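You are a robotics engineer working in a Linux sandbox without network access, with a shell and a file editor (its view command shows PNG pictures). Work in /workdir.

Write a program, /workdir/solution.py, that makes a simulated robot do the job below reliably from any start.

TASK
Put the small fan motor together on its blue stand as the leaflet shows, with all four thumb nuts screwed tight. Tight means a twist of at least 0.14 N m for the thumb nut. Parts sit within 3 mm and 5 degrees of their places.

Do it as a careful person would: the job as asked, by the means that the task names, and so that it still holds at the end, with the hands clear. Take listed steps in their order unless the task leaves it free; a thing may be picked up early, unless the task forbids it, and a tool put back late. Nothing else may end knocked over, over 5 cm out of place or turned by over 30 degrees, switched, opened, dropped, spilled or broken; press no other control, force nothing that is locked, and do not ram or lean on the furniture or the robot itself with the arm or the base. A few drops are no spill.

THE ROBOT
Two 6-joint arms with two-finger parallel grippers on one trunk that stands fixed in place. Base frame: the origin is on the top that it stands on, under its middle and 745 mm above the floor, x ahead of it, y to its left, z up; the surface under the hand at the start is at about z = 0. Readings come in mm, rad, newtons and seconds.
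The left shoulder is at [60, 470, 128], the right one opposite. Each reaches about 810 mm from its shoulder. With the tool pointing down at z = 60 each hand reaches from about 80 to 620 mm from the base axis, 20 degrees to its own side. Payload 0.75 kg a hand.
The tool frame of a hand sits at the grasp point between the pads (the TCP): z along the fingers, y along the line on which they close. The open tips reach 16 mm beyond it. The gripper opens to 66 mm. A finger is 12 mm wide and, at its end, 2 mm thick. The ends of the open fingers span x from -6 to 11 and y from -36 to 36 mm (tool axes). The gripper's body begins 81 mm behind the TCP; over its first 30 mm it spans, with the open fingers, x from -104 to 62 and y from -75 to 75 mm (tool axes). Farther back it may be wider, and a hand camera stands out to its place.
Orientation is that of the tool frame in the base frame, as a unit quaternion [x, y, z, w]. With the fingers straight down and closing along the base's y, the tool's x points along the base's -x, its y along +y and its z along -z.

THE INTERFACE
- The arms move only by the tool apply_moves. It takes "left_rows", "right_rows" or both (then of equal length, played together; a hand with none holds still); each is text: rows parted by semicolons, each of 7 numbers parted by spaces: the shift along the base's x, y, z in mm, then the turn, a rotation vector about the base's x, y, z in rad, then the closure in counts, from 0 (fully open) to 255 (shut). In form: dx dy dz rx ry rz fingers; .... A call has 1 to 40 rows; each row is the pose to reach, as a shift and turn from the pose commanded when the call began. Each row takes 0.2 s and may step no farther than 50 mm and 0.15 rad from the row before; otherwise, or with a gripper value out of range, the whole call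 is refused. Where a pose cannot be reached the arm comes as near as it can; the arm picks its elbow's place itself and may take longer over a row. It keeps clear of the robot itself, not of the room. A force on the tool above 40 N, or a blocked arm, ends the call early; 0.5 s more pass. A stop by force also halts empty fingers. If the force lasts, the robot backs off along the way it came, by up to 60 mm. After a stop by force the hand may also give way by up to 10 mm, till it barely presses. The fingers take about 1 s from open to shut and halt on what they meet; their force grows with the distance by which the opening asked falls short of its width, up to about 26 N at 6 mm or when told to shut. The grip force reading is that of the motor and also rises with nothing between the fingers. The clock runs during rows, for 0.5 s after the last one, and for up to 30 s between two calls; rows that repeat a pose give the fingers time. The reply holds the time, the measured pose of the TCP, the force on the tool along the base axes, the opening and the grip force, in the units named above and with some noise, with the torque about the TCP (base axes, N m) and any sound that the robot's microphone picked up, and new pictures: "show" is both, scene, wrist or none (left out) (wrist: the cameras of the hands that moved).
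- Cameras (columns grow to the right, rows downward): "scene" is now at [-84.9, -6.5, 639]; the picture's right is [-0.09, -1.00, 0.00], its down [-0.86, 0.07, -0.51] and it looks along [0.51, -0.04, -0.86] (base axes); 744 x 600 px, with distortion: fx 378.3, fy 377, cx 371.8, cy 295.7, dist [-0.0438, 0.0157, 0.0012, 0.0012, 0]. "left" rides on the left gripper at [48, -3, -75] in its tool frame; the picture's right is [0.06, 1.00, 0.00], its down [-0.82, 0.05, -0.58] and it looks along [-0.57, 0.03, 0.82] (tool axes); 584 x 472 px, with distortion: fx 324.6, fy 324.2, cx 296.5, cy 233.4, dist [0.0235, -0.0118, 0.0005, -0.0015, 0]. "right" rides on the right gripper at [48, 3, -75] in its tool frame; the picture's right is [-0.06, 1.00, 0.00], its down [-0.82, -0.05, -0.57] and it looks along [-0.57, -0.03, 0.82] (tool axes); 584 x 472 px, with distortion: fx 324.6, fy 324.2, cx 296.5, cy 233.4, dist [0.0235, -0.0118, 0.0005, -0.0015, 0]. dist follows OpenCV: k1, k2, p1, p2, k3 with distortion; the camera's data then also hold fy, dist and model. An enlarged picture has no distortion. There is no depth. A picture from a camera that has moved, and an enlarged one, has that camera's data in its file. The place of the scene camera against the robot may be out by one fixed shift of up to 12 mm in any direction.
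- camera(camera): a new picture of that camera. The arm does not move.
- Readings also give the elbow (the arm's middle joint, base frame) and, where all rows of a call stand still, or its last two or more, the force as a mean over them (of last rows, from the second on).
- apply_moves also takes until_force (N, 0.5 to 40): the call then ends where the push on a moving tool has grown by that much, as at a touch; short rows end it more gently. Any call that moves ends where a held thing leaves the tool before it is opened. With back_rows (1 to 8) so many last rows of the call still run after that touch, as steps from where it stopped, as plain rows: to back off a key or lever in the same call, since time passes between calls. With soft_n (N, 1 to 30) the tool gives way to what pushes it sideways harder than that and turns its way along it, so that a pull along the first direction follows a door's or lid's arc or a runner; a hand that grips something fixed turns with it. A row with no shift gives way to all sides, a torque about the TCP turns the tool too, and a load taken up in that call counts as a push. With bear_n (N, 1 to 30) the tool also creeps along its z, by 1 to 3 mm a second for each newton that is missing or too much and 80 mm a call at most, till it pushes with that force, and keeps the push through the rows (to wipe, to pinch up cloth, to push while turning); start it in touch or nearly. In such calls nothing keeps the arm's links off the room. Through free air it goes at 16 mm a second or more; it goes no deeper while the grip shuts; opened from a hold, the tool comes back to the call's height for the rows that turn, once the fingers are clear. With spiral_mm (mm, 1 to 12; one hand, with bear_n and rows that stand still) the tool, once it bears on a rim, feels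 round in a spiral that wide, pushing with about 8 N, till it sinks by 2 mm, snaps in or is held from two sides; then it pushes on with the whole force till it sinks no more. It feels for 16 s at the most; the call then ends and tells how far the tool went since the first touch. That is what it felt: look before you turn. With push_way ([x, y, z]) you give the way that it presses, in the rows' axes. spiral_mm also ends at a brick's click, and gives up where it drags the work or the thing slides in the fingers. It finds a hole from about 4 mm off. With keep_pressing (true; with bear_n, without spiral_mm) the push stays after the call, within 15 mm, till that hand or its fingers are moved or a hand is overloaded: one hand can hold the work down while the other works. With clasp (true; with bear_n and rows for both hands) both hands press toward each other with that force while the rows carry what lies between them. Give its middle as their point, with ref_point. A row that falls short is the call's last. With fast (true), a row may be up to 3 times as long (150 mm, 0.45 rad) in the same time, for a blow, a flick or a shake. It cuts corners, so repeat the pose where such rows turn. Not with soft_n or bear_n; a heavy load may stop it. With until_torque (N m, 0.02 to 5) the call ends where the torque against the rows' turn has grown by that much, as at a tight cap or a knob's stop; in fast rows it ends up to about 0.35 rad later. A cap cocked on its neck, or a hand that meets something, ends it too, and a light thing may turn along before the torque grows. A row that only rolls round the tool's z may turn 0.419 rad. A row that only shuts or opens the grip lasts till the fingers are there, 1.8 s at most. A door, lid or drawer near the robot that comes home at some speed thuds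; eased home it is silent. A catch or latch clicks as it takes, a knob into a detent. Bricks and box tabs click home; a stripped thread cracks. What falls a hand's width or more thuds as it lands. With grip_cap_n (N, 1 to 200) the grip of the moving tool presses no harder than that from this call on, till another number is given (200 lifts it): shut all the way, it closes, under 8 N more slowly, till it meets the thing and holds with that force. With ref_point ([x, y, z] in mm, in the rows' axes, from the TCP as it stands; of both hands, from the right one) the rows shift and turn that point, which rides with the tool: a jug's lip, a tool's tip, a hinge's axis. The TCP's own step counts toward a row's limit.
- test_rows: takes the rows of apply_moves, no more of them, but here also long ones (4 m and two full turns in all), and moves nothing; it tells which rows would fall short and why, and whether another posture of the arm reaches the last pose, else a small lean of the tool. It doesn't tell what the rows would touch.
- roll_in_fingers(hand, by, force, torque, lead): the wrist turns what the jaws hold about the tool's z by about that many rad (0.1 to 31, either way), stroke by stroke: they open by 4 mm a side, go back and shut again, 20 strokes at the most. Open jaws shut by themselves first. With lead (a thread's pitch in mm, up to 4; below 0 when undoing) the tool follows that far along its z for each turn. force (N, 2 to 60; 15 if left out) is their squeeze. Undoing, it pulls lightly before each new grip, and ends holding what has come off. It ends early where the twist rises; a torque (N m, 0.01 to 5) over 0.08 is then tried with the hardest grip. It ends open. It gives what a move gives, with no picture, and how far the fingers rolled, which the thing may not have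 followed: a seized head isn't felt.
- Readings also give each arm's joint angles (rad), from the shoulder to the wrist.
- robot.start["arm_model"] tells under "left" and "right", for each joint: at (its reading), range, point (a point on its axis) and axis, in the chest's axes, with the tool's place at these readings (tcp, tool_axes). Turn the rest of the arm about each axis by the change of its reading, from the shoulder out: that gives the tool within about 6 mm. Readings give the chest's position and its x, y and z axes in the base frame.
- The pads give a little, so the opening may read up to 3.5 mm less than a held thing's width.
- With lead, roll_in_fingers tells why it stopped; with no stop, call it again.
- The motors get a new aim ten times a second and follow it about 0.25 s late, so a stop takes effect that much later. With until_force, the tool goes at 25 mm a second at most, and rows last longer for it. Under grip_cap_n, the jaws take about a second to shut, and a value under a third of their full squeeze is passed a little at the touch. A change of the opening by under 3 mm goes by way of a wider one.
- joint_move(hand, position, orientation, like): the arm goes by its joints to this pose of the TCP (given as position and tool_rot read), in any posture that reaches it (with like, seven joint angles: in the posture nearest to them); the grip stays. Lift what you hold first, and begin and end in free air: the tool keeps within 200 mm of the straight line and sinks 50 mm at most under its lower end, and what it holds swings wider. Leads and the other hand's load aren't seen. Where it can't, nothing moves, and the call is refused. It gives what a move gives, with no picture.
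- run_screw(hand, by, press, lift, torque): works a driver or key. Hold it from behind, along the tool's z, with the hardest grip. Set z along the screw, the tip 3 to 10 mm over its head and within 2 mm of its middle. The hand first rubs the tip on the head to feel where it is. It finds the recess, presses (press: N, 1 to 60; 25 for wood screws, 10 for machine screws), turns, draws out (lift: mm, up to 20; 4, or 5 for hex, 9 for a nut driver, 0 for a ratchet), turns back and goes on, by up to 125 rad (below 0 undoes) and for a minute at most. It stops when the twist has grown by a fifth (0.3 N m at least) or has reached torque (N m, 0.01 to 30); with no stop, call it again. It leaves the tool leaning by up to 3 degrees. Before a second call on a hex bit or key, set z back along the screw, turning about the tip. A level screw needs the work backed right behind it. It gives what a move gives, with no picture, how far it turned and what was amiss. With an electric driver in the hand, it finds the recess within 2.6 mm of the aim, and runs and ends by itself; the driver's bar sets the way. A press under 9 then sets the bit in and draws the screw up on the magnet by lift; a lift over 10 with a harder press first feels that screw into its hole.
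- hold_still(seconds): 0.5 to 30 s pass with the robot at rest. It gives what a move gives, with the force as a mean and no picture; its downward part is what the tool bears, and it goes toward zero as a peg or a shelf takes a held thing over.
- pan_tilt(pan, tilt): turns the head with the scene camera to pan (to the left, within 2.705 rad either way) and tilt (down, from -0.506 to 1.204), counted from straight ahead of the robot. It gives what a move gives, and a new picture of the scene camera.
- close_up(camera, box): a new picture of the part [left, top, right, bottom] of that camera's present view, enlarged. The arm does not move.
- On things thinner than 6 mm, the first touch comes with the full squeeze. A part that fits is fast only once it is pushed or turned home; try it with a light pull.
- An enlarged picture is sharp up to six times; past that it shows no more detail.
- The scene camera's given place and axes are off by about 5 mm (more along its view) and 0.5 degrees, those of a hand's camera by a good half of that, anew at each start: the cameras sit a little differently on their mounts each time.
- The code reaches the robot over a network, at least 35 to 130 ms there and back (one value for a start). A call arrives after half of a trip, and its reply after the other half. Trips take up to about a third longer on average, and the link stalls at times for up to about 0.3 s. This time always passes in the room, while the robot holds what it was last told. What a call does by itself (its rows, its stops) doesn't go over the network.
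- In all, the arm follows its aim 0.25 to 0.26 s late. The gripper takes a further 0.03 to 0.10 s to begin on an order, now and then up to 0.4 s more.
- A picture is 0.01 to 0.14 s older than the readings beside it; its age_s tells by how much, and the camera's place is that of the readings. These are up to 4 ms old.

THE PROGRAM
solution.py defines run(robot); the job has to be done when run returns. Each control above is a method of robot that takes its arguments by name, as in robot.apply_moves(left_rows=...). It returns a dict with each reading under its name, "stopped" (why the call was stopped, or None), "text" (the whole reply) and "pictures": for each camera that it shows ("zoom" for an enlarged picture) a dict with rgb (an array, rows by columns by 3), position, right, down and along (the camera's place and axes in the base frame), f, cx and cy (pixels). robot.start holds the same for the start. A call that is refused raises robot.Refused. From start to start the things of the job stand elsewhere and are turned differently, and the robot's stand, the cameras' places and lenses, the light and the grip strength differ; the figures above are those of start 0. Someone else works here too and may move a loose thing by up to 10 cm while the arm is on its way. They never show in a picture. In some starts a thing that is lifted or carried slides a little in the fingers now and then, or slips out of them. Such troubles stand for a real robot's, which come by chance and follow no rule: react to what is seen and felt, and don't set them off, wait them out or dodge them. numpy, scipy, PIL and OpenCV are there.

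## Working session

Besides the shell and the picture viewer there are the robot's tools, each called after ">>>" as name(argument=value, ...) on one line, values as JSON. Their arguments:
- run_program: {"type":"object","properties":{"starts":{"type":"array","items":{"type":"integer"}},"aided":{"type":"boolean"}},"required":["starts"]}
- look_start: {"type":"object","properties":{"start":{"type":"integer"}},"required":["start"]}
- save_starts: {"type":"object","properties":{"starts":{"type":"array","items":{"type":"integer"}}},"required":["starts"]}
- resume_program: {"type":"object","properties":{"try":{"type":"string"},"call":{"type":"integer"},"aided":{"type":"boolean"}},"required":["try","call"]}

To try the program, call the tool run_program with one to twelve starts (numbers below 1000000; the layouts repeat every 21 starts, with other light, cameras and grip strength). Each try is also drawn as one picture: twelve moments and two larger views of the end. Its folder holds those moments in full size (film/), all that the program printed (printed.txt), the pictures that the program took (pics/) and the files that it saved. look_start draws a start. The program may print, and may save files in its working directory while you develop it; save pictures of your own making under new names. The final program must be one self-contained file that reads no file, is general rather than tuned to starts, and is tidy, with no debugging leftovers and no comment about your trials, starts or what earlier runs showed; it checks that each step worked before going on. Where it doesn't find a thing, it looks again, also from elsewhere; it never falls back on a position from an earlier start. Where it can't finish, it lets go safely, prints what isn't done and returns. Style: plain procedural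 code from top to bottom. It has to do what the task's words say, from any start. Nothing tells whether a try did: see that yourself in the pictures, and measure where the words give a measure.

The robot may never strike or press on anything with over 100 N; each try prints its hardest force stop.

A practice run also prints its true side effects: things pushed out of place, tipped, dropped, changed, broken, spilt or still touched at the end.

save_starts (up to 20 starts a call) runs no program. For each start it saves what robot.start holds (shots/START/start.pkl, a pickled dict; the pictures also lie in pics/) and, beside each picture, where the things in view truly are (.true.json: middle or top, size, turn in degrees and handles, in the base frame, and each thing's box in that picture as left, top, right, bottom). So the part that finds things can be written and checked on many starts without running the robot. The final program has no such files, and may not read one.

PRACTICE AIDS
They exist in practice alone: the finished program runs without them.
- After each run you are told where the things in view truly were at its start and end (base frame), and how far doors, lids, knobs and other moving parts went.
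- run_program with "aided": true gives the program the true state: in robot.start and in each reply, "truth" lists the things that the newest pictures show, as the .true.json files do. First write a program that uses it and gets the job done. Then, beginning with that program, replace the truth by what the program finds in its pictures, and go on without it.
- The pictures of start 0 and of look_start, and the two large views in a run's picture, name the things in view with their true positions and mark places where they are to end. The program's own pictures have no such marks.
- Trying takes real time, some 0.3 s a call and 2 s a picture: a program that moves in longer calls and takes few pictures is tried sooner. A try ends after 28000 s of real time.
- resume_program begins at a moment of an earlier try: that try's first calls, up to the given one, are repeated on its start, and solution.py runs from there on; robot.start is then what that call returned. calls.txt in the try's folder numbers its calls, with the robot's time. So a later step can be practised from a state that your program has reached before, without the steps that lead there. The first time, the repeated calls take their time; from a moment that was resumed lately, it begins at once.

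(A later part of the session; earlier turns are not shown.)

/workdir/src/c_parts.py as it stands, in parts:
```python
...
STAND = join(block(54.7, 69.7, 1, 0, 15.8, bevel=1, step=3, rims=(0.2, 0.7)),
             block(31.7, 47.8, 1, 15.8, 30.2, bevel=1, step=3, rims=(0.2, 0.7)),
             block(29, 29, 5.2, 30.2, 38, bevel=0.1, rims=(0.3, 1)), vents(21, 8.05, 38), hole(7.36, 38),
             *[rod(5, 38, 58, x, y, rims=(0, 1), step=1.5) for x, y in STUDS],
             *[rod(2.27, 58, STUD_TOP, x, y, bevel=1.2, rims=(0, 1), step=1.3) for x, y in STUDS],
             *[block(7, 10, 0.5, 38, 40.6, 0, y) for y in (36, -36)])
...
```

```bash
cd /workdir && cat src/y_run.py src/k_motor.py src/l_pick.py src/j_know.py
```

```text
# ---------------------------------------------------------------- the job

def new_cell(robot):
    cell = {"robot": robot, "reading": dict(robot.start), "fitted": [], "loose": [], "failed grips": [],
            "mistakes": [], "begun": None, "tight": [], "shaft": np.zeros(2),
            "head poses": itertools.cycle(HEAD_POSES), "search turns": itertools.cycle((0.0, 0.7, -0.7))}
    for hand in SIDE:
        cell[hand] = new_arm(cell, hand)
    return cell


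def calibrate(cell, hand):
    for turn, distance, tilt in ((0, 260, 20), (-0.8, 210, 30), (0.8, 210, 30), (0, 190, 10)):
        watch(cell, hand, carry(cell["stand"], 50 * EZ), turn, distance, tilt)
        sight_stand(cell, hand, 30)


def next_steps(cell):
    """The step that is due; the nuts may go on in any order."""
    steps = [step for step in STEPS if step not in cell["fitted"]]
    return steps if steps and steps[0]["kind"] == "nut" else steps[:1]


def free_hands(cell):
    """Sets down what a hand still holds and takes both arms out of the way."""
    for hand in SIDE:
        if still_holds(cell, hand):
            go_up(cell, hand)
            see_held(cell, hand, anyhow=True)
            set_down(cell, hand, plan_relay(cell, hand, next_steps(cell)))
        elif cell[hand]["holds"] or cell[hand]["width"] < opening(cell, hand) - 2:
            let_go(cell, hand)
        park(cell, hand)


def do_step(cell, steps):
    """Fetches a part and puts it on, or first to a spot from which it can be taken better."""
    kind = steps[0]["kind"]
    if lacking(cell, kind):
        search(cell, kind)
    things = [thing for thing in cell["loose"] if thing["kind"] == kind]
    if not things:
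        raise RuntimeError("no %s is to be found" % kind)
    things = ([thing for thing in things if thing.get("on motor")]
              or [thing for thing in things if not thing.get("unseen")] or things)
    if kind == "nut" and cell["begun"]:
        cell["loose"] = [thing for thing in cell["loose"] if thing is not things[0]]
        return resume_nut(cell, cell["begun"], things[0]["pose"][2, 3] - BOARD_TOP)
    options = place_options(cell, steps)
    plan = plan_pick(cell, things, options)
    thing = plan.get("thing", things[0])
    hand = plan.get("hand", "left" if centre(thing)[1] > 0 else "right")
    for _ in SIDE:
        inspect(cell, hand, thing)
        plan = plan_pick(cell, [thing], options)
        if plan["cost"] == np.inf:
            raise RuntimeError("no hand can take the %s" % kind)
        if plan["hand"] == hand:
            break
        hand = plan["hand"]
    log(cell, "PLAN", kind, {key: plan[key] for key in ("hand", "tilt", "width", "way")}, "turn %.0f cost %.0f" % (plan["turn"] / DEG, plan["cost"]))  # DEV
    cell["loose"].sort(key=lambda other: other is thing)
    park(cell, OTHER[hand])
    pick(cell, plan)
    place = plan_place(cell, hand, steps) if plan["way"] == "direct" and holds_squarely(cell, hand) else None
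    if place:
        put_on(cell, hand, *place)
    else:
        set_down(cell, hand, plan_relay(cell, hand, steps))


def work(cell):
    """Looks how far the job has got, and does what comes next."""
    free_hands(cell)
    survey(cell)
    if len(cell["fitted"]) >= STOP: return  # DEV
    untrained = [hand for hand in SIDE if len(cell[hand]["sightings"]) < 3]
    for hand in untrained:
        calibrate(cell, hand)
    if next_steps(cell) and not untrained:
        do_step(cell, next_steps(cell))


def run(robot):
    cell, tries = new_cell(robot), [0] * len(STEPS)
    while next_steps(cell) and tries[len(cell["fitted"])] < 14:
        if len(cell["fitted"]) >= STOP: break  # DEV
        tries[len(cell["fitted"])] += 1
        attempt(cell, work)
    for _ in range(3):
        attempt(cell, free_hands)
    undone = [step["kind"] for step in STEPS if step not in cell["fitted"]]
    print("Not done: " + ", ".join(undone) if undone else "The motor is together and its four nuts are tight.")
    print(" " * 3000)  # DEV
# ---------------------------------------------------------------- seeing the motor and what a hand holds

SHAFT_END = rod(4, -30, 0.7, bevel=1, step=0.7, rims=(0, 1))
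PADS = np.array([TIP[0], 0, 12])


def motor_shape(cell, rotor=True):
    """The stand with the parts that are on it. The rotor has too much play to do more than hide things."""
    shapes = {**SHAPES, "rotor": solid_only(SHAPES["rotor"]) if rotor else join()}
    return join(STAND, *[moved(shapes[step["kind"]], (*step["at"], step["seat"])) for step in cell["fitted"]])


def behind_motor(cell, view, drift=np.eye(4), rotor=True):
    return {**view, "screens": view["screens"] + placed_solids(motor_shape(cell, rotor), drift @ cell["stand"])}


def track(shape, T, view, expected, doubt):
    """Fits a shape that is most likely at a pose but may be so many mm away."""
    near, far = (fit(shape, guess, [view], expected, COARSE) for guess in (T, slide(shape, T, view, doubt, 3)[0]))
    return far if far[1] > near[1] + 0.03 else near


def see_shaft(cell, view, drift=np.eye(4)):
    """Notes how far the top of the rotor's shaft leans from the motor's axis."""
    T = drift @ cell["stand"] @ frame((*cell["shaft"], SHAFT_TOP))
    view = behind_motor(cell, view, drift, rotor=False)
    if not hidden(T[None, :3, 3], view["pose"][:3, 3], view["screens"])[0]:
        T, agreement = track(SHAFT_END, T, view, belief(T, (1.5, 1.5, 0.05), 0.001), 4)
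        draw(cell, view, SHAFT_END, T, "shaft")  # DEV
        log(cell, "shaft %.2f" % agreement, (inv(drift @ cell["stand"]) @ T)[:3, 3])  # DEV
        if agreement > 0.45:
            cell["shaft"] = (inv(drift @ cell["stand"]) @ T)[:2, 3].clip(-5, 5)


def see_motor(cell, hand):
    """Notes by what drift the motor, as the hand's camera now sees it, differs from where it stands. Gives the view."""
    arm = cell[hand]
    S = arm["drift"] @ cell["stand"]
    view = look(cell, hand, carry(S, 75 * EZ), 85)
    if arm["holds"]:
        view["screens"] += placed_solids(SHAPES[arm["holds"]], view["tool"] @ arm["grip"])
    T, agreement = track(motor_shape(cell), S, view, belief(S, 2, (0.003, 0.003, 0.02), carry(S, 60 * EZ)), 6)
    draw(cell, view, motor_shape(cell), T, "motor")  # DEV
    log(cell, "motor %.2f" % agreement, carry(inv(cell["stand"]) @ T, 100 * EZ) - 100 * EZ, rotvec(T @ inv(cell["stand"])) / DEG)  # DEV
    if agreement < 0.2 and len(seen_edges(motor_shape(cell), S, view)[0]) > 100:
        raise RuntimeError("the motor is not where it stood")
    if agreement > 0.42:
        arm["drift"] = T @ inv(cell["stand"])
    return view


def still_holds(cell, hand):
    return cell[hand]["holds"] and opening(cell, hand) > 4


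def holds_squarely(cell, hand):
    return abs(opening(cell, hand) - PARTS[cell[hand]["holds"]]["shut"]) < 2.5


def see_held(cell, hand, anyhow=False):
    """Measures how the held part sits in the fingers, where it may have slid or swung."""
    arm, tool = cell[hand], tool_pose(cell, hand)
    kind, T, pads = arm["holds"], tool @ arm["grip"], carry(tool, PADS)
    if not holds_squarely(cell, hand):
        if anyhow and still_holds(cell, hand):
            return
        raise RuntimeError("the %s is not properly in the fingers" % kind)
    shape, give = SHAPES[kind], 0.002 if extent(kind) < 20 else 0.02
    free = look(cell, hand, carry(T, middle_of(kind)), extent(kind) + 7)
    view = behind_motor(cell, free, arm["drift"])
    slid, *swung = (slide(shape, turned(T, 0.12 * k * tool[:3, 1], pads), view, 7, 4) for k in (0, -1, 1, -2, 2, -3, 3))
    swung = max(swung, key=merit_of)
    found = []
    for guess, swinging, handicap in ((T, give, 0), (slid[0], give, 0.01), (slid[0], 0.2, 0.06), (swung[0], 0.2, 0.06)):
        expected = belief(T, (1.5, 0.3, 1.5), (give, swinging, give), pads, tool[:3, :3])
        U, agreement = fit(shape, guess, [view], expected, COARSE[2:])
        found.append((U, agreement * shown(shape, U, view, free) - handicap))
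    T, merit = max(found, key=merit_of)
    draw(cell, view, shape, T, "held")  # DEV
    log(cell, "held", kind, "w", opening(cell, hand), "%.2f %.2f %.2f %.2f" % tuple(a for _, a in found), carry(inv(tool) @ T @ inv(arm["grip"]), PADS) - PADS, rotvec(inv(tool) @ T @ inv(arm["grip"])) / DEG)  # DEV
    if merit > 0.3:
        arm["grip"] = inv(tool) @ T


# ---------------------------------------------------------------- taking a part and setting it down

def inspect(cell, hand, thing):
    """Makes sure from close by that a thing is still there, and measures how it lies."""
    kind, point = thing["kind"], centre(thing)
    watch(cell, hand, point)
    view = behind_motor(cell, look(cell, hand, point, extent(kind) + 22))
    T, agreement = track(SHAPES[kind], thing["pose"], view, belief(thing["pose"], 3, 0.1, point), 8)
    T, agreement = tidied(kind, T), agreement + 0.1 * (norm(carry(T, middle_of(kind)) - point) < 5)
    afresh = recognise(cell, kind, view, point, 18)
    if thing.get("on motor"):
        afresh = max(afresh, recognise_perched(cell, kind, view), key=merit_of)
    if afresh[1] > max(LIKELY, agreement - 0.15):
        T, agreement = afresh
    draw(cell, view, SHAPES[kind], T, "inspect")  # DEV
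    log(cell, "inspect", kind, "%.2f" % agreement, point, carry(T, middle_of(kind)) - point, "lean %.0f" % (lean(T) / DEG))  # DEV
    if agreement < LIKELY:
        cell["loose"] = [other for other in cell["loose"] if other is not thing]
        cell["mistakes"].append(thing)
        raise RuntimeError("the %s is not where it was seen" % kind)
    thing["pose"] = thing["seen"] = T
    if not thing.get("on motor"):
        off = centre(thing) - point
        T = shifted(T, -off * (norm(off[:2]) < 4))
        depth = sunk(cell, carry(T, DOTS[kind]))
        thing["pose"] = shifted(T, depth * (abs(depth) < 9) * EZ)


def see_lying(cell, hand, kind, T, doubt):
    """The pose of a part that lies within so many mm of where it was last seen."""
    middle = carry(T, middle_of(kind))
    view = behind_motor(cell, look(cell, hand, middle, extent(kind) + 4 + doubt))
    expected = belief(T, doubt / 3, 0.002 if extent(kind) < 20 else 0.02, middle)
    seen, agreement = track(SHAPES[kind], T, view, expected, doubt)
    draw(cell, view, SHAPES[kind], seen, "lying")  # DEV
    log(cell, "lying", kind, "%.2f" % agreement, carry(seen, middle_of(kind)) - middle, rotvec(seen @ inv(T)) / DEG)  # DEV
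    if agreement < 0.33:
        raise RuntimeError("the %s has moved" % kind)
    return seen


def reach_round(cell, plan):
    """Brings the open fingers down round a part, in stages where the arc is slanted. Gives the part's pose."""
    hand, kind, T = plan["hand"], plan["thing"]["kind"], plan["thing"]["seen"]
    part = PARTS[kind]
    pads = frame((part["tips"] + 4) * EZ)
    held, above = inv(plan["grasp"]) @ pads, min(20, part["height"] - part["tips"] + 4)
    aligned, room = kind in ("stator", "bell") or lean(T) > 14 * DEG, plan["width"] - part["shut"]
    travel(cell, hand, shifted(T @ plan["grasp"], 35 * EZ), plan["width"])
    T = see_lying(cell, hand, kind, T, 10)
    for tries in range(4):
        poise(cell, hand, held, T @ pads, above, tries == 0)
        T = see_lying(cell, hand, kind, T, 4)
        goal, across = T @ pads, (T @ plan["grasp"])[:3, 1]
        rates = on_arc(cell, hand, read_angles(cell, hand), held, goal[2, 3])[2][:3, 1]
        stray = rates[:2] @ across[:2] / rates[2] * across * [1, 1, 0]
        stages = 1 + int(above * norm(stray) / (0.62 * room))
        for z in np.linspace(above, 0, stages + 1)[1:]:
            steady(cell, hand, held, shifted(goal, -(z + above / stages / 3 * (room < 12)) * stray), 0.7, aligned)
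            short = stroke(cell, hand, held, goal[2, 3] + z)
        if short > 1.3:
            stroke(cell, hand, held, goal[2, 3] - 2)
        T = see_lying(cell, hand, kind, T, 4)
        off = (inv(tool_pose(cell, hand)) @ T @ pads - held)[:3, 3]
        log(cell, "at grasp", off, "depth %.1f" % ((T @ pads)[2, 3] - height_of(cell, hand, held)))  # DEV
        if np.hypot(off[0], off[2]) < (1.6 + 0.4 * tries) * (1 + (extent(kind) > 20)):
            return T
    raise RuntimeError("the fingers don't get round the %s" % kind)


def squared(kind, grip):
    """A grip as the closing pads leave it: in their middle, and with the part's sides along them."""
    middle = carry(grip, (PARTS[kind]["tips"] + 4) * EZ)
    side = unit(EY - grip[1, 2] * grip[:3, 2])
    if kind in ("stator", "bell"):
        side = max((sign * grip[:3, k] for sign in (1, -1) for k in (0, 1)), key=lambda way: way[1])
    return shifted(turned(grip, swing(side, EY), middle), -middle[1] * EY)


def pick(cell, plan):
    """Grips a part and lifts it. The grip is noted as failed until the part is up."""
    hand, kind = plan["hand"], plan["thing"]["kind"]
    arm = cell[hand]
    cell["failed grips"].append(plan["thing"]["pose"] @ plan["grasp"])
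    T = reach_round(cell, plan)
    arm["grip"], arm["drift"] = squared(kind, inv(tool_pose(cell, hand)) @ T), frame()
    set_fingers(cell, hand, 0)
    log(cell, "shut", opening(cell, hand), cell["reading"][hand + "_finger_force"])  # DEV
    if opening(cell, hand) < 4 or (abs(opening(cell, hand) - PARTS[kind]["shut"]) > 2 and plan["way"] != "rough"):
        raise RuntimeError("the fingers closed to %.1f mm on the %s" % (opening(cell, hand), kind))
    arm["holds"], cell["loose"] = kind, [thing for thing in cell["loose"] if thing is not plan["thing"]]
    go_up(cell, hand)
    see_held(cell, hand, anyhow=True)
    cell["failed grips"].pop()


def go_up(cell, hand):
    """Goes slowly straight up, at the motor till the fingers and what they hold are above it."""
    T = tool_pose(cell, hand)
    lowest = min(carry(T, TIP)[2], height_of(cell, hand, cell[hand]["grip"]) if cell[hand]["holds"] else np.inf)
    over_motor = norm((carry(T, TIP) - cell["stand"][:3, 3])[:2]) < 55
    glide(cell, hand, shifted(T, max(30, over_motor * (motor_dots(cell)[:, 2].max() + 12 - lowest)) * EZ), 7)


def let_go(cell, hand):
    """Stops pressing, opens the fingers a little and rises."""
    ease(cell, hand)
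    cell[hand]["holds"] = None
    if cell[hand]["width"] < opening(cell, hand) - 2:
        set_fingers(cell, hand, opening(cell, hand) + 7, 3)
    go_up(cell, hand)


def set_down(cell, hand, T):
    """Stands the held part on a free spot, feeling for the floor."""
    arm = cell[hand]
    travel(cell, hand, shifted(T, 30 * EZ) @ inv(arm["grip"]))
    see_held(cell, hand, anyhow=True)
    poise(cell, hand, arm["grip"], T, 8, True)
    for depth in (4, 8, 12):
        if stroke(cell, hand, arm["grip"], T[2, 3] - depth) > 2.5:
            break
    log(cell, "set down", depth, height_of(cell, hand, arm["grip"]) - T[2, 3])  # DEV
    let_go(cell, hand)


# ---------------------------------------------------------------- recognising a loose part

# The other leans, in degrees, at which a part can come to rest, and how many headings to try for each.
RESTS = {"bush": ((45, 8), (90, 9)), "ring": ((38, 8), (90, 7)), "spacer": ((50, 8), (90, 7)),
         "nut": ((73, 16), (180, 1)), "rotor": ((97, 40),), "stator": ((14, 4), (90, 11)),
         "bell": ((11, 4), (90, 22), (180, 1)), "cover": ((10, 4),), "holder": ()}
SURE, LIKELY = 0.52, 0.42


def middle_of(kind):
    return DOTS[kind][:, 2].max() / 2 * EZ


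def extent(kind):
    return np.linalg.norm(DOTS[kind] - middle_of(kind), axis=1).max()


def centre(thing):
    return carry(thing["pose"], middle_of(thing["kind"]))


def apart(a, b):
    return norm(centre(a) - centre(b))


def sunk(cell, points):
    """By how much points have to be raised to rest on the floor; what is under a high ledge lies beside it."""
    return min(10.0, (floor_at(cell, points, -2) - points[:, 2]).max())


def laid(cell, kind, R, view, point):
    """The pose with the given axes that rests on the floor, with its middle on the line of sight to a point."""
    sight, P = point - view["pose"][:3, 3], (DOTS[kind] - middle_of(kind)) @ R.T
    middles = point + np.outer(np.r_[125:-2:-1] - P[:, 2].min() - point[2], sight / sight[2])
    feet = middles + P[:, 2].min() * EZ
    middle = middles[np.argmax(feet[:, 2] < floor_at(cell, feet))]
    for _ in range(2):
        middle = middle + sight / sight[2] * sunk(cell, middle + P)
    return frame(middle - R @ middle_of(kind), R)


def tidied(kind, T):
    """The same pose in its plainest form: level if nearly so, and a round part's x in the plane of its lean."""
    middle, R = carry(T, middle_of(kind)), T[:3, :3]
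    if kind in ("bush", "ring", "spacer", "stator") and R[2, 2] < 0:
        R = R @ rot(np.pi * EX)
    if kind not in ("stator", "bell", "cover"):
        angle = lean(R) * (lean(R) > (3 if kind == "rotor" else 14) * DEG)
        R = rot(np.arctan2(R[1, 2], R[0, 2]) * (angle > 0) * EZ) @ rot(angle * EY)
    return frame(middle - R @ middle_of(kind), R)


def discounted(cell, kind, view, T, merit):
    """A pose and its merit, which is less where most of the part is out of sight, and nil inside the motor."""
    x, y, z = carry(inv(cell["stand"]) @ T, middle_of(kind)) - middle_of(kind)
    if np.hypot(x, y) < 15 and all(z < step["seat"] - 4 for step in STEPS if step["kind"] == kind):
        return T, 0.0
    facing = np.count_nonzero(outline(SHAPES[kind], carry(inv(T), view["pose"][:3, 3]))[2])
    return T, merit * min(1.0, 2.3 * len(seen_edges(SHAPES[kind], T, view)[0]) / (facing + 1))


def recognise(cell, kind, view, point, doubt, enough=0.75):
    """Finds how a part lies near a point, trying it upright first. Gives its pose and the agreement."""
    scale = view["f"] / norm(point - view["pose"][:3, 3])
    shrink = int(np.clip(scale * np.ptp(DOTS[kind], axis=0).mean() / 28, 1, 8))
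    reaches = [reach for reach in COARSE if reach <= 2 + 3 * shrink]
    spins = np.arange(6 if kind in ("stator", "bell", "cover") else 1) * 15 * DEG
    shape, best = SHAPES[kind], (frame(point), 0.0)
    for rests in (((0, 1),), RESTS[kind]):
        axes = [rot(way * EZ) @ rot(angle * DEG * EY) @ rot(spin * EZ) for angle, count in rests
                for way in np.arange(count) * 2 * np.pi / count for spin in spins if angle != 90 or not spin]
        guesses = [slide(shape, laid(cell, kind, R, view, point), view, doubt, shrink) for R in axes]
        for T, _ in sorted(guesses, key=merit_of, reverse=True)[:4]:
            T = laid(cell, kind, T[:3, :3], view, carry(T, middle_of(kind)))
            give = 0.003 if kind == "rotor" and lean(T) < 1 else 0.2
            expected = belief(T, (5, 5, view["height doubt"]), give, carry(T, middle_of(kind)))
            best = max(best, discounted(cell, kind, view, *fit(shape, T, [view], expected, reaches)), key=merit_of)
        if best[1] > enough:
            break
    return tidied(kind, best[0]), best[1]


def recognise_perched(cell, kind, view):
    """Finds how a large part has come to rest on the motor's rods or in its bore. Gives its pose and the agreement."""
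    if extent(kind) < 20:
        return frame(), 0.0
    shape, step = SHAPES[kind], next(step for step in STEPS if step["kind"] == kind)
    tilts = [0 * EZ] + [angle * way for angle in (0.2, 0.4, 0.6) for way in AROUND]
    poses = [cell["stand"] @ frame(z * EZ, rot(tilt) @ rot(spin * DEG * EZ))
             for z in np.arange(step["seat"] + 8, step["mouths"][0] + 9, 16) for tilt in tilts
             for spin in ((0, 30, 60) if PARTS[kind]["fold"] else (0,))]
    guesses = [discounted(cell, kind, view, *slide(shape, T, view, 16, 6)) for T in poses]
    return max((discounted(cell, kind, view, *fit(shape, T, [view], belief(T, 5, 0.2), COARSE))
                for T, _ in sorted(guesses, key=merit_of, reverse=True)[:10]), key=merit_of)
```

```bash
cd /workdir && grep -n -E "stand|STAND" runs/043_start375/printed.txt | cut -c1-150 | head -70
```

```text
1:   5.3 STAND 0.79 [-0.1 -0.   0. ] -0.3
5:  17.6 stand left 0.82 [-1.2  3.3  4.3] [-1.6  1.2  3. ]
7:  21.1 stand left 0.84 [ 0.9  1.5 -1.5] [ 0.1 -0.3  0.1]
9:  26.9 stand left 0.84 [-0.  -0.1  0.6] [0.  0.3 0.1]
11:  30.7 stand left 0.8 [ 0.4  0.2 -0.2] [0.1 0.1 0. ]
14:  39.3 stand right 0.83 [-5.2  9.1  0.1] [ 0.1 -0.2  2.4]
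16:  42.8 stand right 0.85 [ 0.2 -1.1 -1.7] [-0.2  0.3  0.1]
18:  48.5 stand right 0.84 [0.6 0.2 0.8] [-0.2 -0.3 -0.1]
20:  52.1 stand right 0.78 [-0.1  0.1 -0.2] [-0.1  0.  -0. ]
22:  56.8 STAND 0.79 [-0.  0.  0.] -0.3
47: 115.4 STAND 0.79 [-0. -0.  0.] -0.3
59: 136.8 STAND 0.78 [-0.  0.  0.] -0.3
86: 196.8 STAND 0.77 [ 0. -0.  0.] -0.4
114: 268.0 STAND 0.77 [-0. -0.  0.] -0.3
142: 335.6 STAND 0.72 [ 0.1 -0.1  0. ] -0.4
172: 411.1 STAND 0.72 [ 0. -0.  0.] -0.4
206: 481.4 STAND 0.73 [-0.  0.  0.] -0.3
247: 560.9 STAND 0.74 [-0.2  0.3 -0. ] -0.2
281: 627.4 STAND 0.72 [-0.1 -0.  -0. ] -0.2
315: 688.6 STAND 0.75 [ 0.2 -0.3  0. ] -0.4
338: 727.1 STAND 0.71 [ 0.1 -0.   0. ] -0.4
359: 766.9 STAND 0.71 [0. 0. 0.] -0.4
380: 803.0 STAND 0.72 [-0. -0.  0.] -0.4
499:1085.0 STAND 0.72 [0.  0.1 0. ] -0.4
532:1166.4 STAND 0.72 [-0. -0.  0.] -0.4
653:1423.0 STAND 0.71 [ 0.1 -0.2  0. ] -0.5
676:1470.5 STAND 0.70 [-0.  0.  0.] -0.4
800:1730.2 STAND 0.70 [ 0.1 -0.1  0. ] -0.5
823:1795.4 STAND 0.69 [-0.  0.  0.] -0.5
936:2074.1 STAND 0.68 [ 3.3 -3.2  0. ] -4.3
```

```bash
cd /workdir && grep -n -E "TIGHT" runs/043_start3{47,55,22}/printed.txt | cut -c1-150; grep -E "tighten" runs/043_start347/printed.txt | tail -70 | cut -c1-80
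```

```text
runs/043_start347/printed.txt:434: 843.1 TIGHT (-24.0, 24.0) 0.164 idle 0.052 grip 25.1
runs/043_start347/printed.txt:599:1133.6 TIGHT (24.0, 24.0) 0.174 idle 0.056 grip 24.3
runs/043_start347/printed.txt:742:1388.5 TIGHT (-24.0, -24.0) 0.173 idle 0.043 grip 24.2
runs/043_start347/printed.txt:926:1688.0 TIGHT (24.0, -24.0) 0.152 idle 0.045 grip 23.2
runs/043_start355/printed.txt:456: 965.6 TIGHT (-24.0, 24.0) 0.169 idle 0.045 grip 21.6
runs/043_start355/printed.txt:599:1225.1 TIGHT (24.0, 24.0) 0.167 idle 0.064 grip 22.3
runs/043_start355/printed.txt:794:1596.3 TIGHT (-24.0, -24.0) 0.174 idle 0.081 grip 22.1
runs/043_start355/printed.txt:923:1915.7 TIGHT (24.0, -24.0) 0.200 idle 0.073 grip 22.3
runs/043_start322/printed.txt:462: 964.5 TIGHT (-24.0, -24.0) 0.200 idle 0.049 grip 25.8
runs/043_start322/printed.txt:612:1269.5 TIGHT (-24.0, 24.0) 0.171 idle 0.049 grip 26.1
runs/043_start322/printed.txt:767:1575.2 TIGHT (24.0, 24.0) 0.187 idle 0.042 grip 26.7
runs/043_start322/printed.txt:937:1986.2 TIGHT (24.0, -24.0) 0.200 idle 0.056 grip 26.2
1599.1   tighten -2.04 twist 0.126 0.16 18.9
1599.8   tighten -2.00 twist 0.157 0.2 18.8
1600.8   tighten -1.96 twist 0.151 0.16 18.8
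1601.6   tighten -1.92 twist 0.174 0.17 18.9
1614.1   tighten -2.76 twist 0.087 0.13 19.1
1614.8   tighten -2.72 twist 0.046 0.08 18.9
1615.6   tighten -2.68 twist 0.007 0.03 18.8
1616.4   tighten -2.64 twist 0.010 0.04 18.6
1617.2   tighten -2.60 twist 0.047 0.07 18.6
1617.9   tighten -2.56 twist 0.081 0.14 18.6
1618.7   tighten -2.52 twist 0.111 0.15 18.6
1619.5   tighten -2.48 twist 0.137 0.16 18.6
1620.2   tighten -2.44 twist 0.117 0.11 19.1
1621.0   tighten -2.40 twist 0.170 0.2 19.2
1621.8   tighten -2.36 twist 0.118 0.14 19.0
1622.6   tighten -2.32 twist 0.109 0.14 19.0
1623.3   tighten -2.28 twist 0.108 0.14 19.0
1624.1   tighten -2.24 twist 0.101 0.14 19.0
1624.8   tighten -2.20 twist 0.073 0.12 19.0
1625.7   tighten -2.16 twist 0.033 0.06 19.0
1626.4   tighten -2.12 twist 0.018 0.05 18.9
1627.4   tighten -2.08 twist 0.035 0.08 18.8
1628.2   tighten -2.04 twist 0.036 0.04 18.8
1629.1   tighten -2.00 twist 0.082 0.13 18.6
1629.9   tighten -1.96 twist 0.141 0.17 18.6
1630.8   tighten -1.92 twist 0.162 0.18 18.7
1645.4   tighten -2.76 twist 0.092 0.12 18.9
1646.2   tighten -2.72 twist 0.075 0.11 18.9
1646.9   tighten -2.68 twist 0.035 0.06 18.8
1647.8   tighten -2.64 twist 0.026 0.09 18.7
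1648.6   tighten -2.60 twist 0.028 0.05 18.5
1649.4   tighten -2.56 twist 0.031 0.07 18.5
1650.2   tighten -2.52 twist 0.080 0.11 18.5
1650.9   tighten -2.48 twist 0.119 0.16 18.5
1651.7   tighten -2.44 twist 0.150 0.18 18.5
1652.4   tighten -2.40 twist 0.170 0.2 18.5
1653.4   tighten -2.36 twist 0.113 0.16 18.8
1654.2   tighten -2.32 twist 0.119 0.19 19.1
1654.9   tighten -2.28 twist 0.109 0.14 19.1
1655.9   tighten -2.24 twist 0.055 0.1 19.2
1656.6   tighten -2.20 twist 0.072 0.1 19.2
1657.4   tighten -2.16 twist 0.024 0.07 19.2
1658.1   tighten -2.12 twist 0.001 0.04 19.1
1658.9   tighten -2.08 twist 0.022 0.07 18.9
1659.6   tighten -2.04 twist 0.018 0.08 18.8
1660.5   tighten -2.00 twist 0.033 0.06 18.8
1661.2   tighten -1.96 twist 0.055 0.09 18.5
1662.0   tighten -1.92 twist 0.126 0.19 18.4
1671.7   tighten -2.76 twist 0.091 0.12 18.8
1672.5   tighten -2.72 twist 0.068 0.11 18.8
1673.2   tighten -2.68 twist 0.050 0.08 18.8
1674.0   tighten -2.64 twist 0.071 0.1 19.0
1674.7   tighten -2.60 twist 0.004 0.0 18.9
1675.5   tighten -2.56 twist 0.026 0.06 18.7
1676.2   tighten -2.52 twist 0.041 0.11 18.7
1677.0   tighten -2.48 twist 0.073 0.11 18.7
1677.8   tighten -2.44 twist 0.114 0.15 18.6
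1678.5   tighten -2.40 twist 0.125 0.17 18.7
1679.3   tighten -2.36 twist 0.174 0.22 18.7
1680.0   tighten -2.32 twist 0.146 0.19 18.7
1680.9   tighten -2.28 twist 0.113 0.15 18.8
1681.6   tighten -2.24 twist 0.088 0.13 19.1
1682.4   tighten -2.20 twist 0.089 0.11 19.1
1683.1   tighten -2.16 twist 0.084 0.16 19.1
1683.9   tighten -2.12 twist 0.065 0.11 19.1
1684.9   tighten -2.08 twist 0.055 0.1 19.1
1685.7   tighten -2.04 twist 0.015 0.04 18.8
1686.5   tighten -2.00 twist 0.010 0.05 18.7
1687.2   tighten -1.96 twist 0.018 0.08 18.7
1688.0   tighten -1.92 twist 0.063 0.11 18.8
```

```bash
cd /workdir && W=140 ./lg 043 375 1795 2080 "  run"
```

```text
1795.4 STAND 0.69 [-0. 0. 0.] -0.5
1795.4 shaft 0.70 [-0.3 0.5 152. ]
1795.4 SURVEY fitted 12 cpu 170 hol(439,-126)44 nut(164,30)72 lacking []
1795.4 travel right to [163.5 -10. 105.4] room 55 z 105
1804.8 inspect nut 0.69 [164.1 29.6 9.5] [-0.3 -1.3 0.9] lean 0
1804.8 PLAN nut {'hand': 'right', 'tilt': 0, 'width': 38, 'way': 'direct'} turn 75 cost 53
1804.8 travel right to [164. 29.3 62.2] room 26 z 62
1807.2 lying nut 0.65 [-0. -0.1 -0.1] [-0. -0. -0.]
1813.2 poise short -4.4 drag 0.63 q [1.4 0.6 1.3 0. 1.2 0. ]
1813.2 lying nut 0.62 [-0.2 0. 0.5] [-0. -0. -0.]
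1816.3 steady 1 [-0.3 0.6] [0.1 -0.1 -0. ]
1820.1 lying nut 0.57 [0.3 0.1 -0.4] [-0. 0. -0.]
1820.1 at grasp [-0.8 0.2 -0.9] depth 0.9
1821.8 shut 18.7 31.9
1823.5 held nut w 18.7 0.56 0.58 0.63 0.62 [-1.4 0.3 -0.7] [-0. 1.6 -0. ]
1823.5 place right (24.0, -24.0) 135 cost 61.9
1823.5 travel right to [379.1 -9.5 209.1] room 23 z 211
1832.8 held nut w 18.7 0.68 0.67 0.60 0.60 [0.2 0.1 -0.5] [-0. 0. -0.]
1832.8 motor 0.62 [-0.1 -0.2 -0.2] [0. -0.1 -0.1]
1840.5 poise short 1.4 drag 0.66 q [1. 0.7 0.6 0. 1.7 -2.7]
1840.5 motor 0.54 [-0.1 -0.4 -0.1] [0.1 -0.2 0.2]
1840.5 held nut w 18.7 0.69 0.68 0.64 0.64 [-0.1 -0. 0.2] [-0. 0. 0.]
1847.5 steady 2 [0.3 -0.3] [-4.6 2.8 4.8]
1849.3 ENTER nut 118 try 0 depth 2.3 [24.8 -22.9 115.7] [-2.8 -4.3] F [-2.6, -3.7, 6.3]
1860.5 motor 0.51 [-0.2 -0.3 -0. ] [0. -0.2 -0.3]
1860.5 nut 0.60 [-0. 0.] z 113.9 in hand [-2. 2.2 25.3]
1864.2 steady 1 [0.8 -0.2] [-3.6 1.5 -0.4]
1866.0 round nut short -4.8 [-0.9 -1. ]
1868.7 motor 0.52 [-0.1 -0.5 0.3] [0.1 -0.3 -0.2]
1868.7 nut 0.58 [0. 0.] z 113.4 in hand [1.7 0.2 28. ]
1889.2 steady 7 [1.2 0.4] [-3.2 1.5 -0.1]
1891.0 round nut short -2.0 [-1.8 -1.8]
1904.1 motor 0.56 [3.6 -3.5 0.1] [0.1 -0.3 -4. ]
1904.1 nut 0.64 [0. -0.1] z 112.7 in hand [-0.4 1. 40.8]
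1904.1 steady 0 [0.2 -0.2] [-2.6 1.3 0. ]
1906.6 round nut short 0.2 [-0.1 -0.6]
1919.7 motor 0.55 [3.3 -3.5 0.2] [0.1 -0.3 -4. ]
1919.7 nut 0.61 [0. -0.] z 111.8 in hand [-1.7 0.6 34.4]
1923.4 steady 1 [-0.6 -0.4] [-2.6 1.3 -0.4]
1925.3 round nut short 0.3 [1. 0.3]
1943.8 motor 0.52 [3.1 -3.4 0.3] [0.1 -0.2 -4.1]
1943.8 nut 0.60 [-0. 0.1] z 111.3 in hand [-2.1 1.6 26.5]
1953.3 steady 3 [1. 0.1] [-2.4 1.1 -0.4]
1957.0 round nut short -1.2 [-0.4 0.4]
1974.7 motor 0.52 [3.3 -3.4 0.1] [0.1 -0.2 -4. ]
1974.7 nut 0.66 [-0. 0.] z 110.7 in hand [-0.1 0.7 27.3]
1974.7 steady 0 [-0.1 -0.6] [-2.3 1.1 0. ]
1979.3 round nut short -0.9 [-0.3 0.6]
1997.3 motor 0.52 [3.5 -3.6 0. ] [0.1 -0.2 -3.9]
1997.3 nut 0.57 [-0. -0.] z 110.3 in hand [-0.7 0.9 23.9]
2004.0 steady 2 [-0.2 -0.9] [-2.1 0.8 -0.4]
2005.9 round nut short -4.4 [-0.2 -0.7]
2008.5 motor 0.52 [3.3 -3.6 0.1] [0.1 -0.2 -3.9]
2008.5 nut 0.60 [-0. 0.] z 110.0 in hand [0.7 0.3 24.5]
2008.5 steady 0 [0.2 -0. ] [-1.9 0.7 0. ]
2011.4 round nut short -2.3 [-0.3 0.6]
2026.5 motor 0.52 [3.2 -3.5 0.3] [0.1 -0.2 -4.1]
2026.5 nut 0.62 [0. -0.] z 109.3 in hand [-4.1 1.8 31.7]
2038.9 steady 4 [0.2 -0.3] [-2.1 0.6 -0.4]
2042.6 round nut short 3.0 [0. 0.3]
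2045.5 motor 0.53 [2.9 -3.9 -1. ] [-0. -0.2 -3.9]
2045.5 nut 0.64 [0. -0.] z 109.4 in hand [0.9 0.4 30.6]
2045.5 steady 0 [0.5 0.2] [-1.6 0.3 0. ]
2048.3 round nut short 1.3 [0.2 -0.5]
2050.7 tighten -2.76 twist 0.063 0.08 18.8
2051.5 tighten -2.72 twist 0.062 0.1 18.8
2052.3 tighten -2.68 twist 0.148 0.19 18.8
2053.3 tighten -2.64 twist 0.135 0.18 18.8
2054.1 tighten -2.60 twist 0.110 0.13 18.8
2054.9 tighten -2.56 twist 0.123 0.14 18.8
2055.8 tighten -2.52 twist 0.163 0.19 18.8
2056.9 tighten -2.48 twist 0.128 0.16 18.8
2057.8 tighten -2.44 twist 0.198 0.2 18.8
2058.7 tighten -2.40 twist 0.189 0.2 18.8
2059.6 tighten -2.36 twist 0.206 0.23 18.5
2060.4 tighten -2.32 twist 0.194 0.18 18.5
2060.4 TIGHT (24.0, -24.0) 0.200 idle 0.034 grip 32.1
2064.5 travel right to [250. -430. 300.] room 25 z 194
2074.1 STAND 0.68 [3.3 -3.2 0. ] -4.3
2074.1 CHECK nut 0.66 [-0. -0. -0.2] lean 0.3 lacking 1
2074.1 shaft 0.71 [-0.2 0.4 152. ]
2074.1 SURVEY fitted 13 cpu 185 hol(438,-126)55 lacking []
```

```bash
cd /workdir && ls runs/043_start375 runs/043_start375/film; ls runs | grep 043
```

```text
runs/043_start375:
calls.txt
d
film
film.png
pics
printed.txt
solution.py

runs/043_start375/film:
00_0s.png
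01_67s.png
02_122s.png
03_207s.png
04_336s.png
05_513s.png
06_707s.png
07_920s.png
08_1131s.png
09_1396s.png
10_1718s.png
11_2077s.png
043_start307
043_start322
043_start341
043_start347
043_start352
043_start353
043_start355
043_start371
043_start375
043_start382
043_start402
043_start404
```

View /workdir/runs/043_start375/film.png

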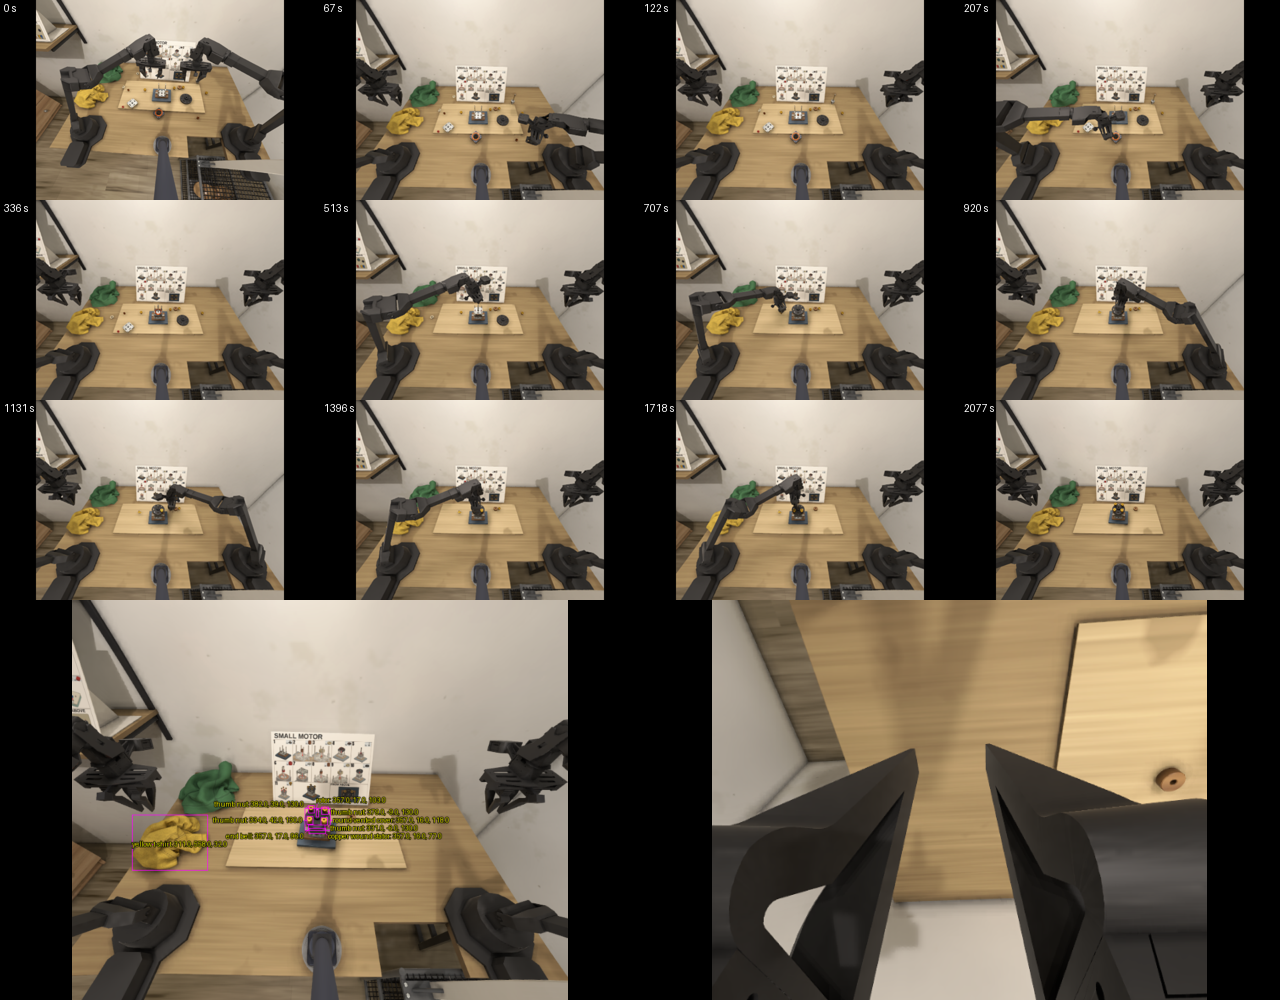

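```bash
cd /workdir && cat > dev/shift.py <<'E'
import glob,re,sys,numpy as np
rows=[];fin=[]
num=r'-?\d+\.?\d*'
for run in sys.argv[1:]:
  for d in sorted(glob.glob('runs/%s_*'%run)):
    L=open(d+'/printed.txt').read().split('\n')
    last=None;pend=None;kind=None;tilt=None;S=None;q=None
    for l in L:
        v=[float(x) for x in re.findall(num,l)]
        if ' STAND ' in l:
            if S is None: S=np.zeros(2);y0=v[5]
            else: S+=v[2:4]
            y=v[5]; last=None;pend=None
        if ' poise ' in l: q=v[-6:]
        if ' steady ' in l: tilt=v[4:6]
        if ' round nut ' in l: pend=v[1:4];kind='none'
        if '  run ' in l and pend: kind='run'
        if '  tighten ' in l and pend: kind='tight'
        if re.match(r' *[\d.]+ motor ',l):
            if last is not None and pend and v[1]>.42:
                dd=np.array(v[2:8])-last
                rows.append((np.hypot(*dd[:2]),dd[5],kind,pend[0],np.hypot(*pend[1:]),np.hypot(*tilt),q[2],d[5:],v[0]))
            if v[1]>.42: last=np.array(v[2:8])
            pend=None
    fin.append((round(float(np.hypot(*S)),1),round(y-y0,1),d[5:]))
print(sorted(fin,reverse=True)[:16]); print(len(fin),np.median([f[0] for f in fin]))
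rows.sort(reverse=True)
for r in rows[:28]: print('%.1f %5.1f %-5s short %.1f lat %.1f tilt %.1f q2 %.1f %s %.0f'%r)
A=np.array([(r[0],r[3],r[4],r[5]) for r in rows if r[2]=='run'])
print(len(A))
for c,name,ed in((1,'short',[-4,-2,-1,0,1,4]),(2,'lat',[0,.7,1.2,1.7,2.2,9]),(3,'tilt',[0,1,2,3,4,9])):
    print(name,[(a,int(((A[:,c]>=a)&(A[:,c]<b)).sum()),int(((A[:,c]>=a)&(A[:,c]<b)&(A[:,0]>1)).sum())) for a,b in zip(ed,ed[1:])])
E
python3 dev/shift.py 031 033 036 043
```

```text
[(5.0, -4.0, '043_start375'), (3.7, -2.1, '033_start129'), (3.3, -2.9, '033_start133'), (3.2, 2.3, '031_start122'), (2.8, 2.1, '033_start131'), (2.8, -2.0, '043_start307'), (2.5, 1.7, '031_start116'), (2.0, -1.8, '033_start144'), (1.8, -1.4, '036_start210'), (1.7, -1.5, '043_start322'), (1.3, -0.7, '033_start126'), (1.3, -1.3, '031_start117'), (1.2, -0.4, '036_start205'), (1.1, -0.2, '031_start115'), (1.1, -0.3, '031_start124'), (1.1, -0.4, '036_start209')]
48 0.6
4.8  -3.8 run   short -2.0 lat 2.5 tilt 3.5 q2 0.6 043_start375 1904
3.4   2.8 tight short 1.3 lat 1.9 tilt 4.8 q2 1.1 031_start122 1481
1.5  -0.3 run   short 0.9 lat 0.6 tilt 3.7 q2 1.0 043_start382 1075
1.3  -0.1 run   short -2.0 lat 0.2 tilt 3.8 q2 1.0 043_start341 1061
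1.2   0.1 run   short -0.4 lat 0.7 tilt 3.7 q2 1.0 031_start118 957
1.2   0.6 run   short 2.1 lat 2.4 tilt 1.0 q2 0.8 036_start202 1502
1.2  -0.1 run   short -0.8 lat 0.5 tilt 4.4 q2 1.0 043_start382 1098
1.0  -0.1 run   short -0.4 lat 1.2 tilt 4.9 q2 0.8 036_start200 1084
1.0   0.1 run   short -0.7 lat 1.5 tilt 4.1 q2 1.0 043_start341 1082
1.0  -0.2 none  short 2.8 lat 0.3 tilt 7.6 q2 1.1 031_start122 1500
0.9  -0.4 run   short 1.5 lat 1.6 tilt 0.5 q2 0.8 031_start118 1391
0.9   0.5 run   short -0.6 lat 2.9 tilt 0.2 q2 0.8 031_start118 1462
0.9   0.2 run   short 1.4 lat 0.8 tilt 4.3 q2 0.8 036_start200 1060
0.9  -0.1 run   short 1.5 lat 0.8 tilt 2.5 q2 0.7 036_start210 829
0.9   0.2 run   short 2.1 lat 0.7 tilt 3.7 q2 0.7 043_start341 1526
0.9   0.2 run   short -0.6 lat 1.1 tilt 1.6 q2 0.7 043_start355 1773
0.9   0.0 run   short -1.6 lat 0.6 tilt 5.2 q2 1.3 043_start371 901
0.9  -0.3 run   short 1.0 lat 0.4 tilt 0.6 q2 1.0 031_start120 1763
0.9   0.1 run   short 0.2 lat 0.6 tilt 3.2 q2 1.0 033_start135 979
0.8   0.2 none  short -3.0 lat 0.8 tilt 3.5 q2 0.7 033_start126 1439
0.8   0.2 none  short -2.3 lat 1.7 tilt 3.2 q2 0.7 036_start210 1387
0.8  -0.2 run   short -1.6 lat 0.2 tilt 2.6 q2 0.8 033_start135 1620
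0.8   0.0 run   short -1.9 lat 0.6 tilt 2.7 q2 0.8 033_start135 1637
0.8  -0.3 run   short -0.4 lat 1.5 tilt 3.2 q2 1.0 031_start118 937
0.8  -0.1 run   short -0.1 lat 0.8 tilt 3.3 q2 0.7 033_start126 1427
0.8  -0.3 run   short 0.6 lat 0.4 tilt 3.6 q2 1.0 031_start119 1088
0.8  -0.3 none  short -2.7 lat 0.2 tilt 2.2 q2 0.8 031_start114 2042
0.7   0.0 run   short -0.5 lat 0.4 tilt 2.4 q2 0.7 036_start210 811
1109
short [(-4, 36, 0), (-2, 244, 2), (-1, 293, 3), (0, 301, 1), (1, 235, 1)]
lat [(0, 492, 3), (0.7, 420, 1), (1.2, 152, 1), (1.7, 32, 0), (2.2, 13, 2)]
tilt [(0, 80, 1), (1, 129, 0), (2, 340, 0), (3, 360, 4), (4, 200, 2)]
```

```bash
cd /workdir && cat > dev/shift2.py <<'E'
import glob,re,sys,numpy as np
num=r'-?\d+\.?\d*'
for run in sys.argv[1:]:
  for d in sorted(glob.glob('runs/%s_*'%run)):
    L=open(d+'/printed.txt').read().split('\n');buf=[]
    for l in L:
        v=[float(x) for x in re.findall(num,l)]
        if ' STAND ' in l:
            if np.hypot(*v[2:4])>0.9:
                m=[b for b in buf if re.match(r' *[\d.]+ motor ',b)]
                r=[b for b in buf if 'round nut' in b]
                e=[b for b in buf if 'ENTER' in b]
                t=[b for b in buf if '  tighten' in b]
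                g=[b for b in buf if 'TIGHT' in b]
                sq=lambda s:re.sub(' +',' ',s)
                print(d[5:],sq(l),'|',sq(e[-1])[8:26] if e else '','|',sq(m[-1])[18:] if m else '','|',sq(r[-1])[18:] if r else '','| n',len(t),sq(g[-1])[-9:] if g else '')
            buf=[]
        buf.append(l)
E
python3 dev/shift2.py 031 033 036 043
```

```text
031_start116 1759.9 STAND 0.66 [0.3 2. 0. ] 1.9 | NTER nut 118 try 0 | [0.6 1.7 0.5] [-0.1 -0. 1.2] | hort -6.8 [-0.2 0.4] | n 0 
031_start117 1858.2 STAND 0.68 [ 0.9 -1.1 0. ] -1.6 | NTER nut 118 try 1 | [ 0.7 -1.4 0.3] [ 0.2 0.1 -1.5] | hort -0.0 [-0.4 0.1] | n 22 grip 23.5
031_start122 1529.0 STAND 0.65 [2.3 2.2 0. ] 2.2 | NTER nut 118 try 0 | [1.7 2.2 0.3] [-1. 0.3 2.5] | hort 0.1 [1.7 1.6] | n 38 grip 22.0
033_start129  639.7 STAND 0.72 [ 1. -1.6 -0. ] 0.3 | NTER bush 96 try 4 | [ 0.5 -2. 0.2] [-0.1 -0.1 0.1] |  | n 0 
033_start129 1729.6 STAND 0.65 [ 1.2 -1.9 0. ] -1.6 | NTER nut 118 try 0 | [ 1.3 -2.2 0.7] [ 0.2 0.3 -2. ] | hort 0.2 [-0.5 -0.1] | n 9 grip 29.4
033_start131 1225.4 STAND 0.61 [-2.2 -2.1 0. ] 2.2 |  | [-0.3 0.3 0.1] [-0.1 0.4 0.3] | hort 0.8 [ 0.6 -1. ] | n 0 
033_start132 1790.7 STAND 0.66 [ 0.4 -0.9 0. ] -0.2 | NTER nut 118 try 0 | [ 0.8 -1.5 0.1] [ 0.1 -0.3 -0.8] | hort -4.1 [0.5 0. ] | n 0 
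033_start133 1749.7 STAND 0.66 [1.3 0.7 0. ] -1.0 | NTER nut 118 try 0 | [1. 0.5 0.2] [-0.9 0.2 -0.9] | hort 1.2 [0.7 0.4] | n 14 grip 33.4
033_start133 2048.4 STAND 0.66 [ 1.5 -1.8 0. ] -2.9 | NTER nut 118 try 0 | [ 1.7 -2.3 0.9] [-0.5 -0.3 -1.9] | hort -1.8 [-0.5 -0.8] | n 5 grip 33.1
033_start144 1577.5 STAND 0.69 [ 1.3 -1.8 -0. ] -1.3 | NTER nut 118 try 0 | [ 1.2 -2.1 0.3] [ 0.1 -0. -1.8] | hort 1.4 [-0.4 0.1] | n 9 grip 32.8
036_start202 1533.7 STAND 0.63 [0.7 0.8 0. ] 0.7 | NTER nut 118 try 0 | [0.6 1.1 0.7] [-0.8 0.6 0.6] | hort 0.6 [-0.6 -0. ] | n 15 grip 33.2
036_start210 1742.6 STAND 0.62 [ 1.3 -1.4 0. ] -1.8 | NTER nut 118 try 1 | [ 1. -1.8 -0.7] [ 0.1 -0.1 -1.5] | hort 0.1 [ 0.1 -0.3] | n 22 grip 20.0
043_start307 1909.0 STAND 0.66 [ 1.2 -2. 0. ] -2.1 | NTER nut 118 try 0 | [ 1.1 -2.9 -0.7] [-0. 0.1 -1.6] | hort -0.8 [-0. 0.5] | n 20 grip 33.5
043_start322 1904.6 STAND 0.64 [ 0.8 -1.2 0. ] -1.2 | NTER nut 118 try 0 | [ 0.8 -1.4 -0.2] [ 0. -0.3 -1.4] | hort 5.1 [-0.1 -1.2] | n 0 
043_start375 2074.1 STAND 0.68 [ 3.3 -3.2 0. ] -4.3 | NTER nut 118 try 0 | [ 2.9 -3.9 -1. ] [-0. -0.2 -3.9] | hort 1.3 [ 0.2 -0.5] | n 12 grip 32.1
```

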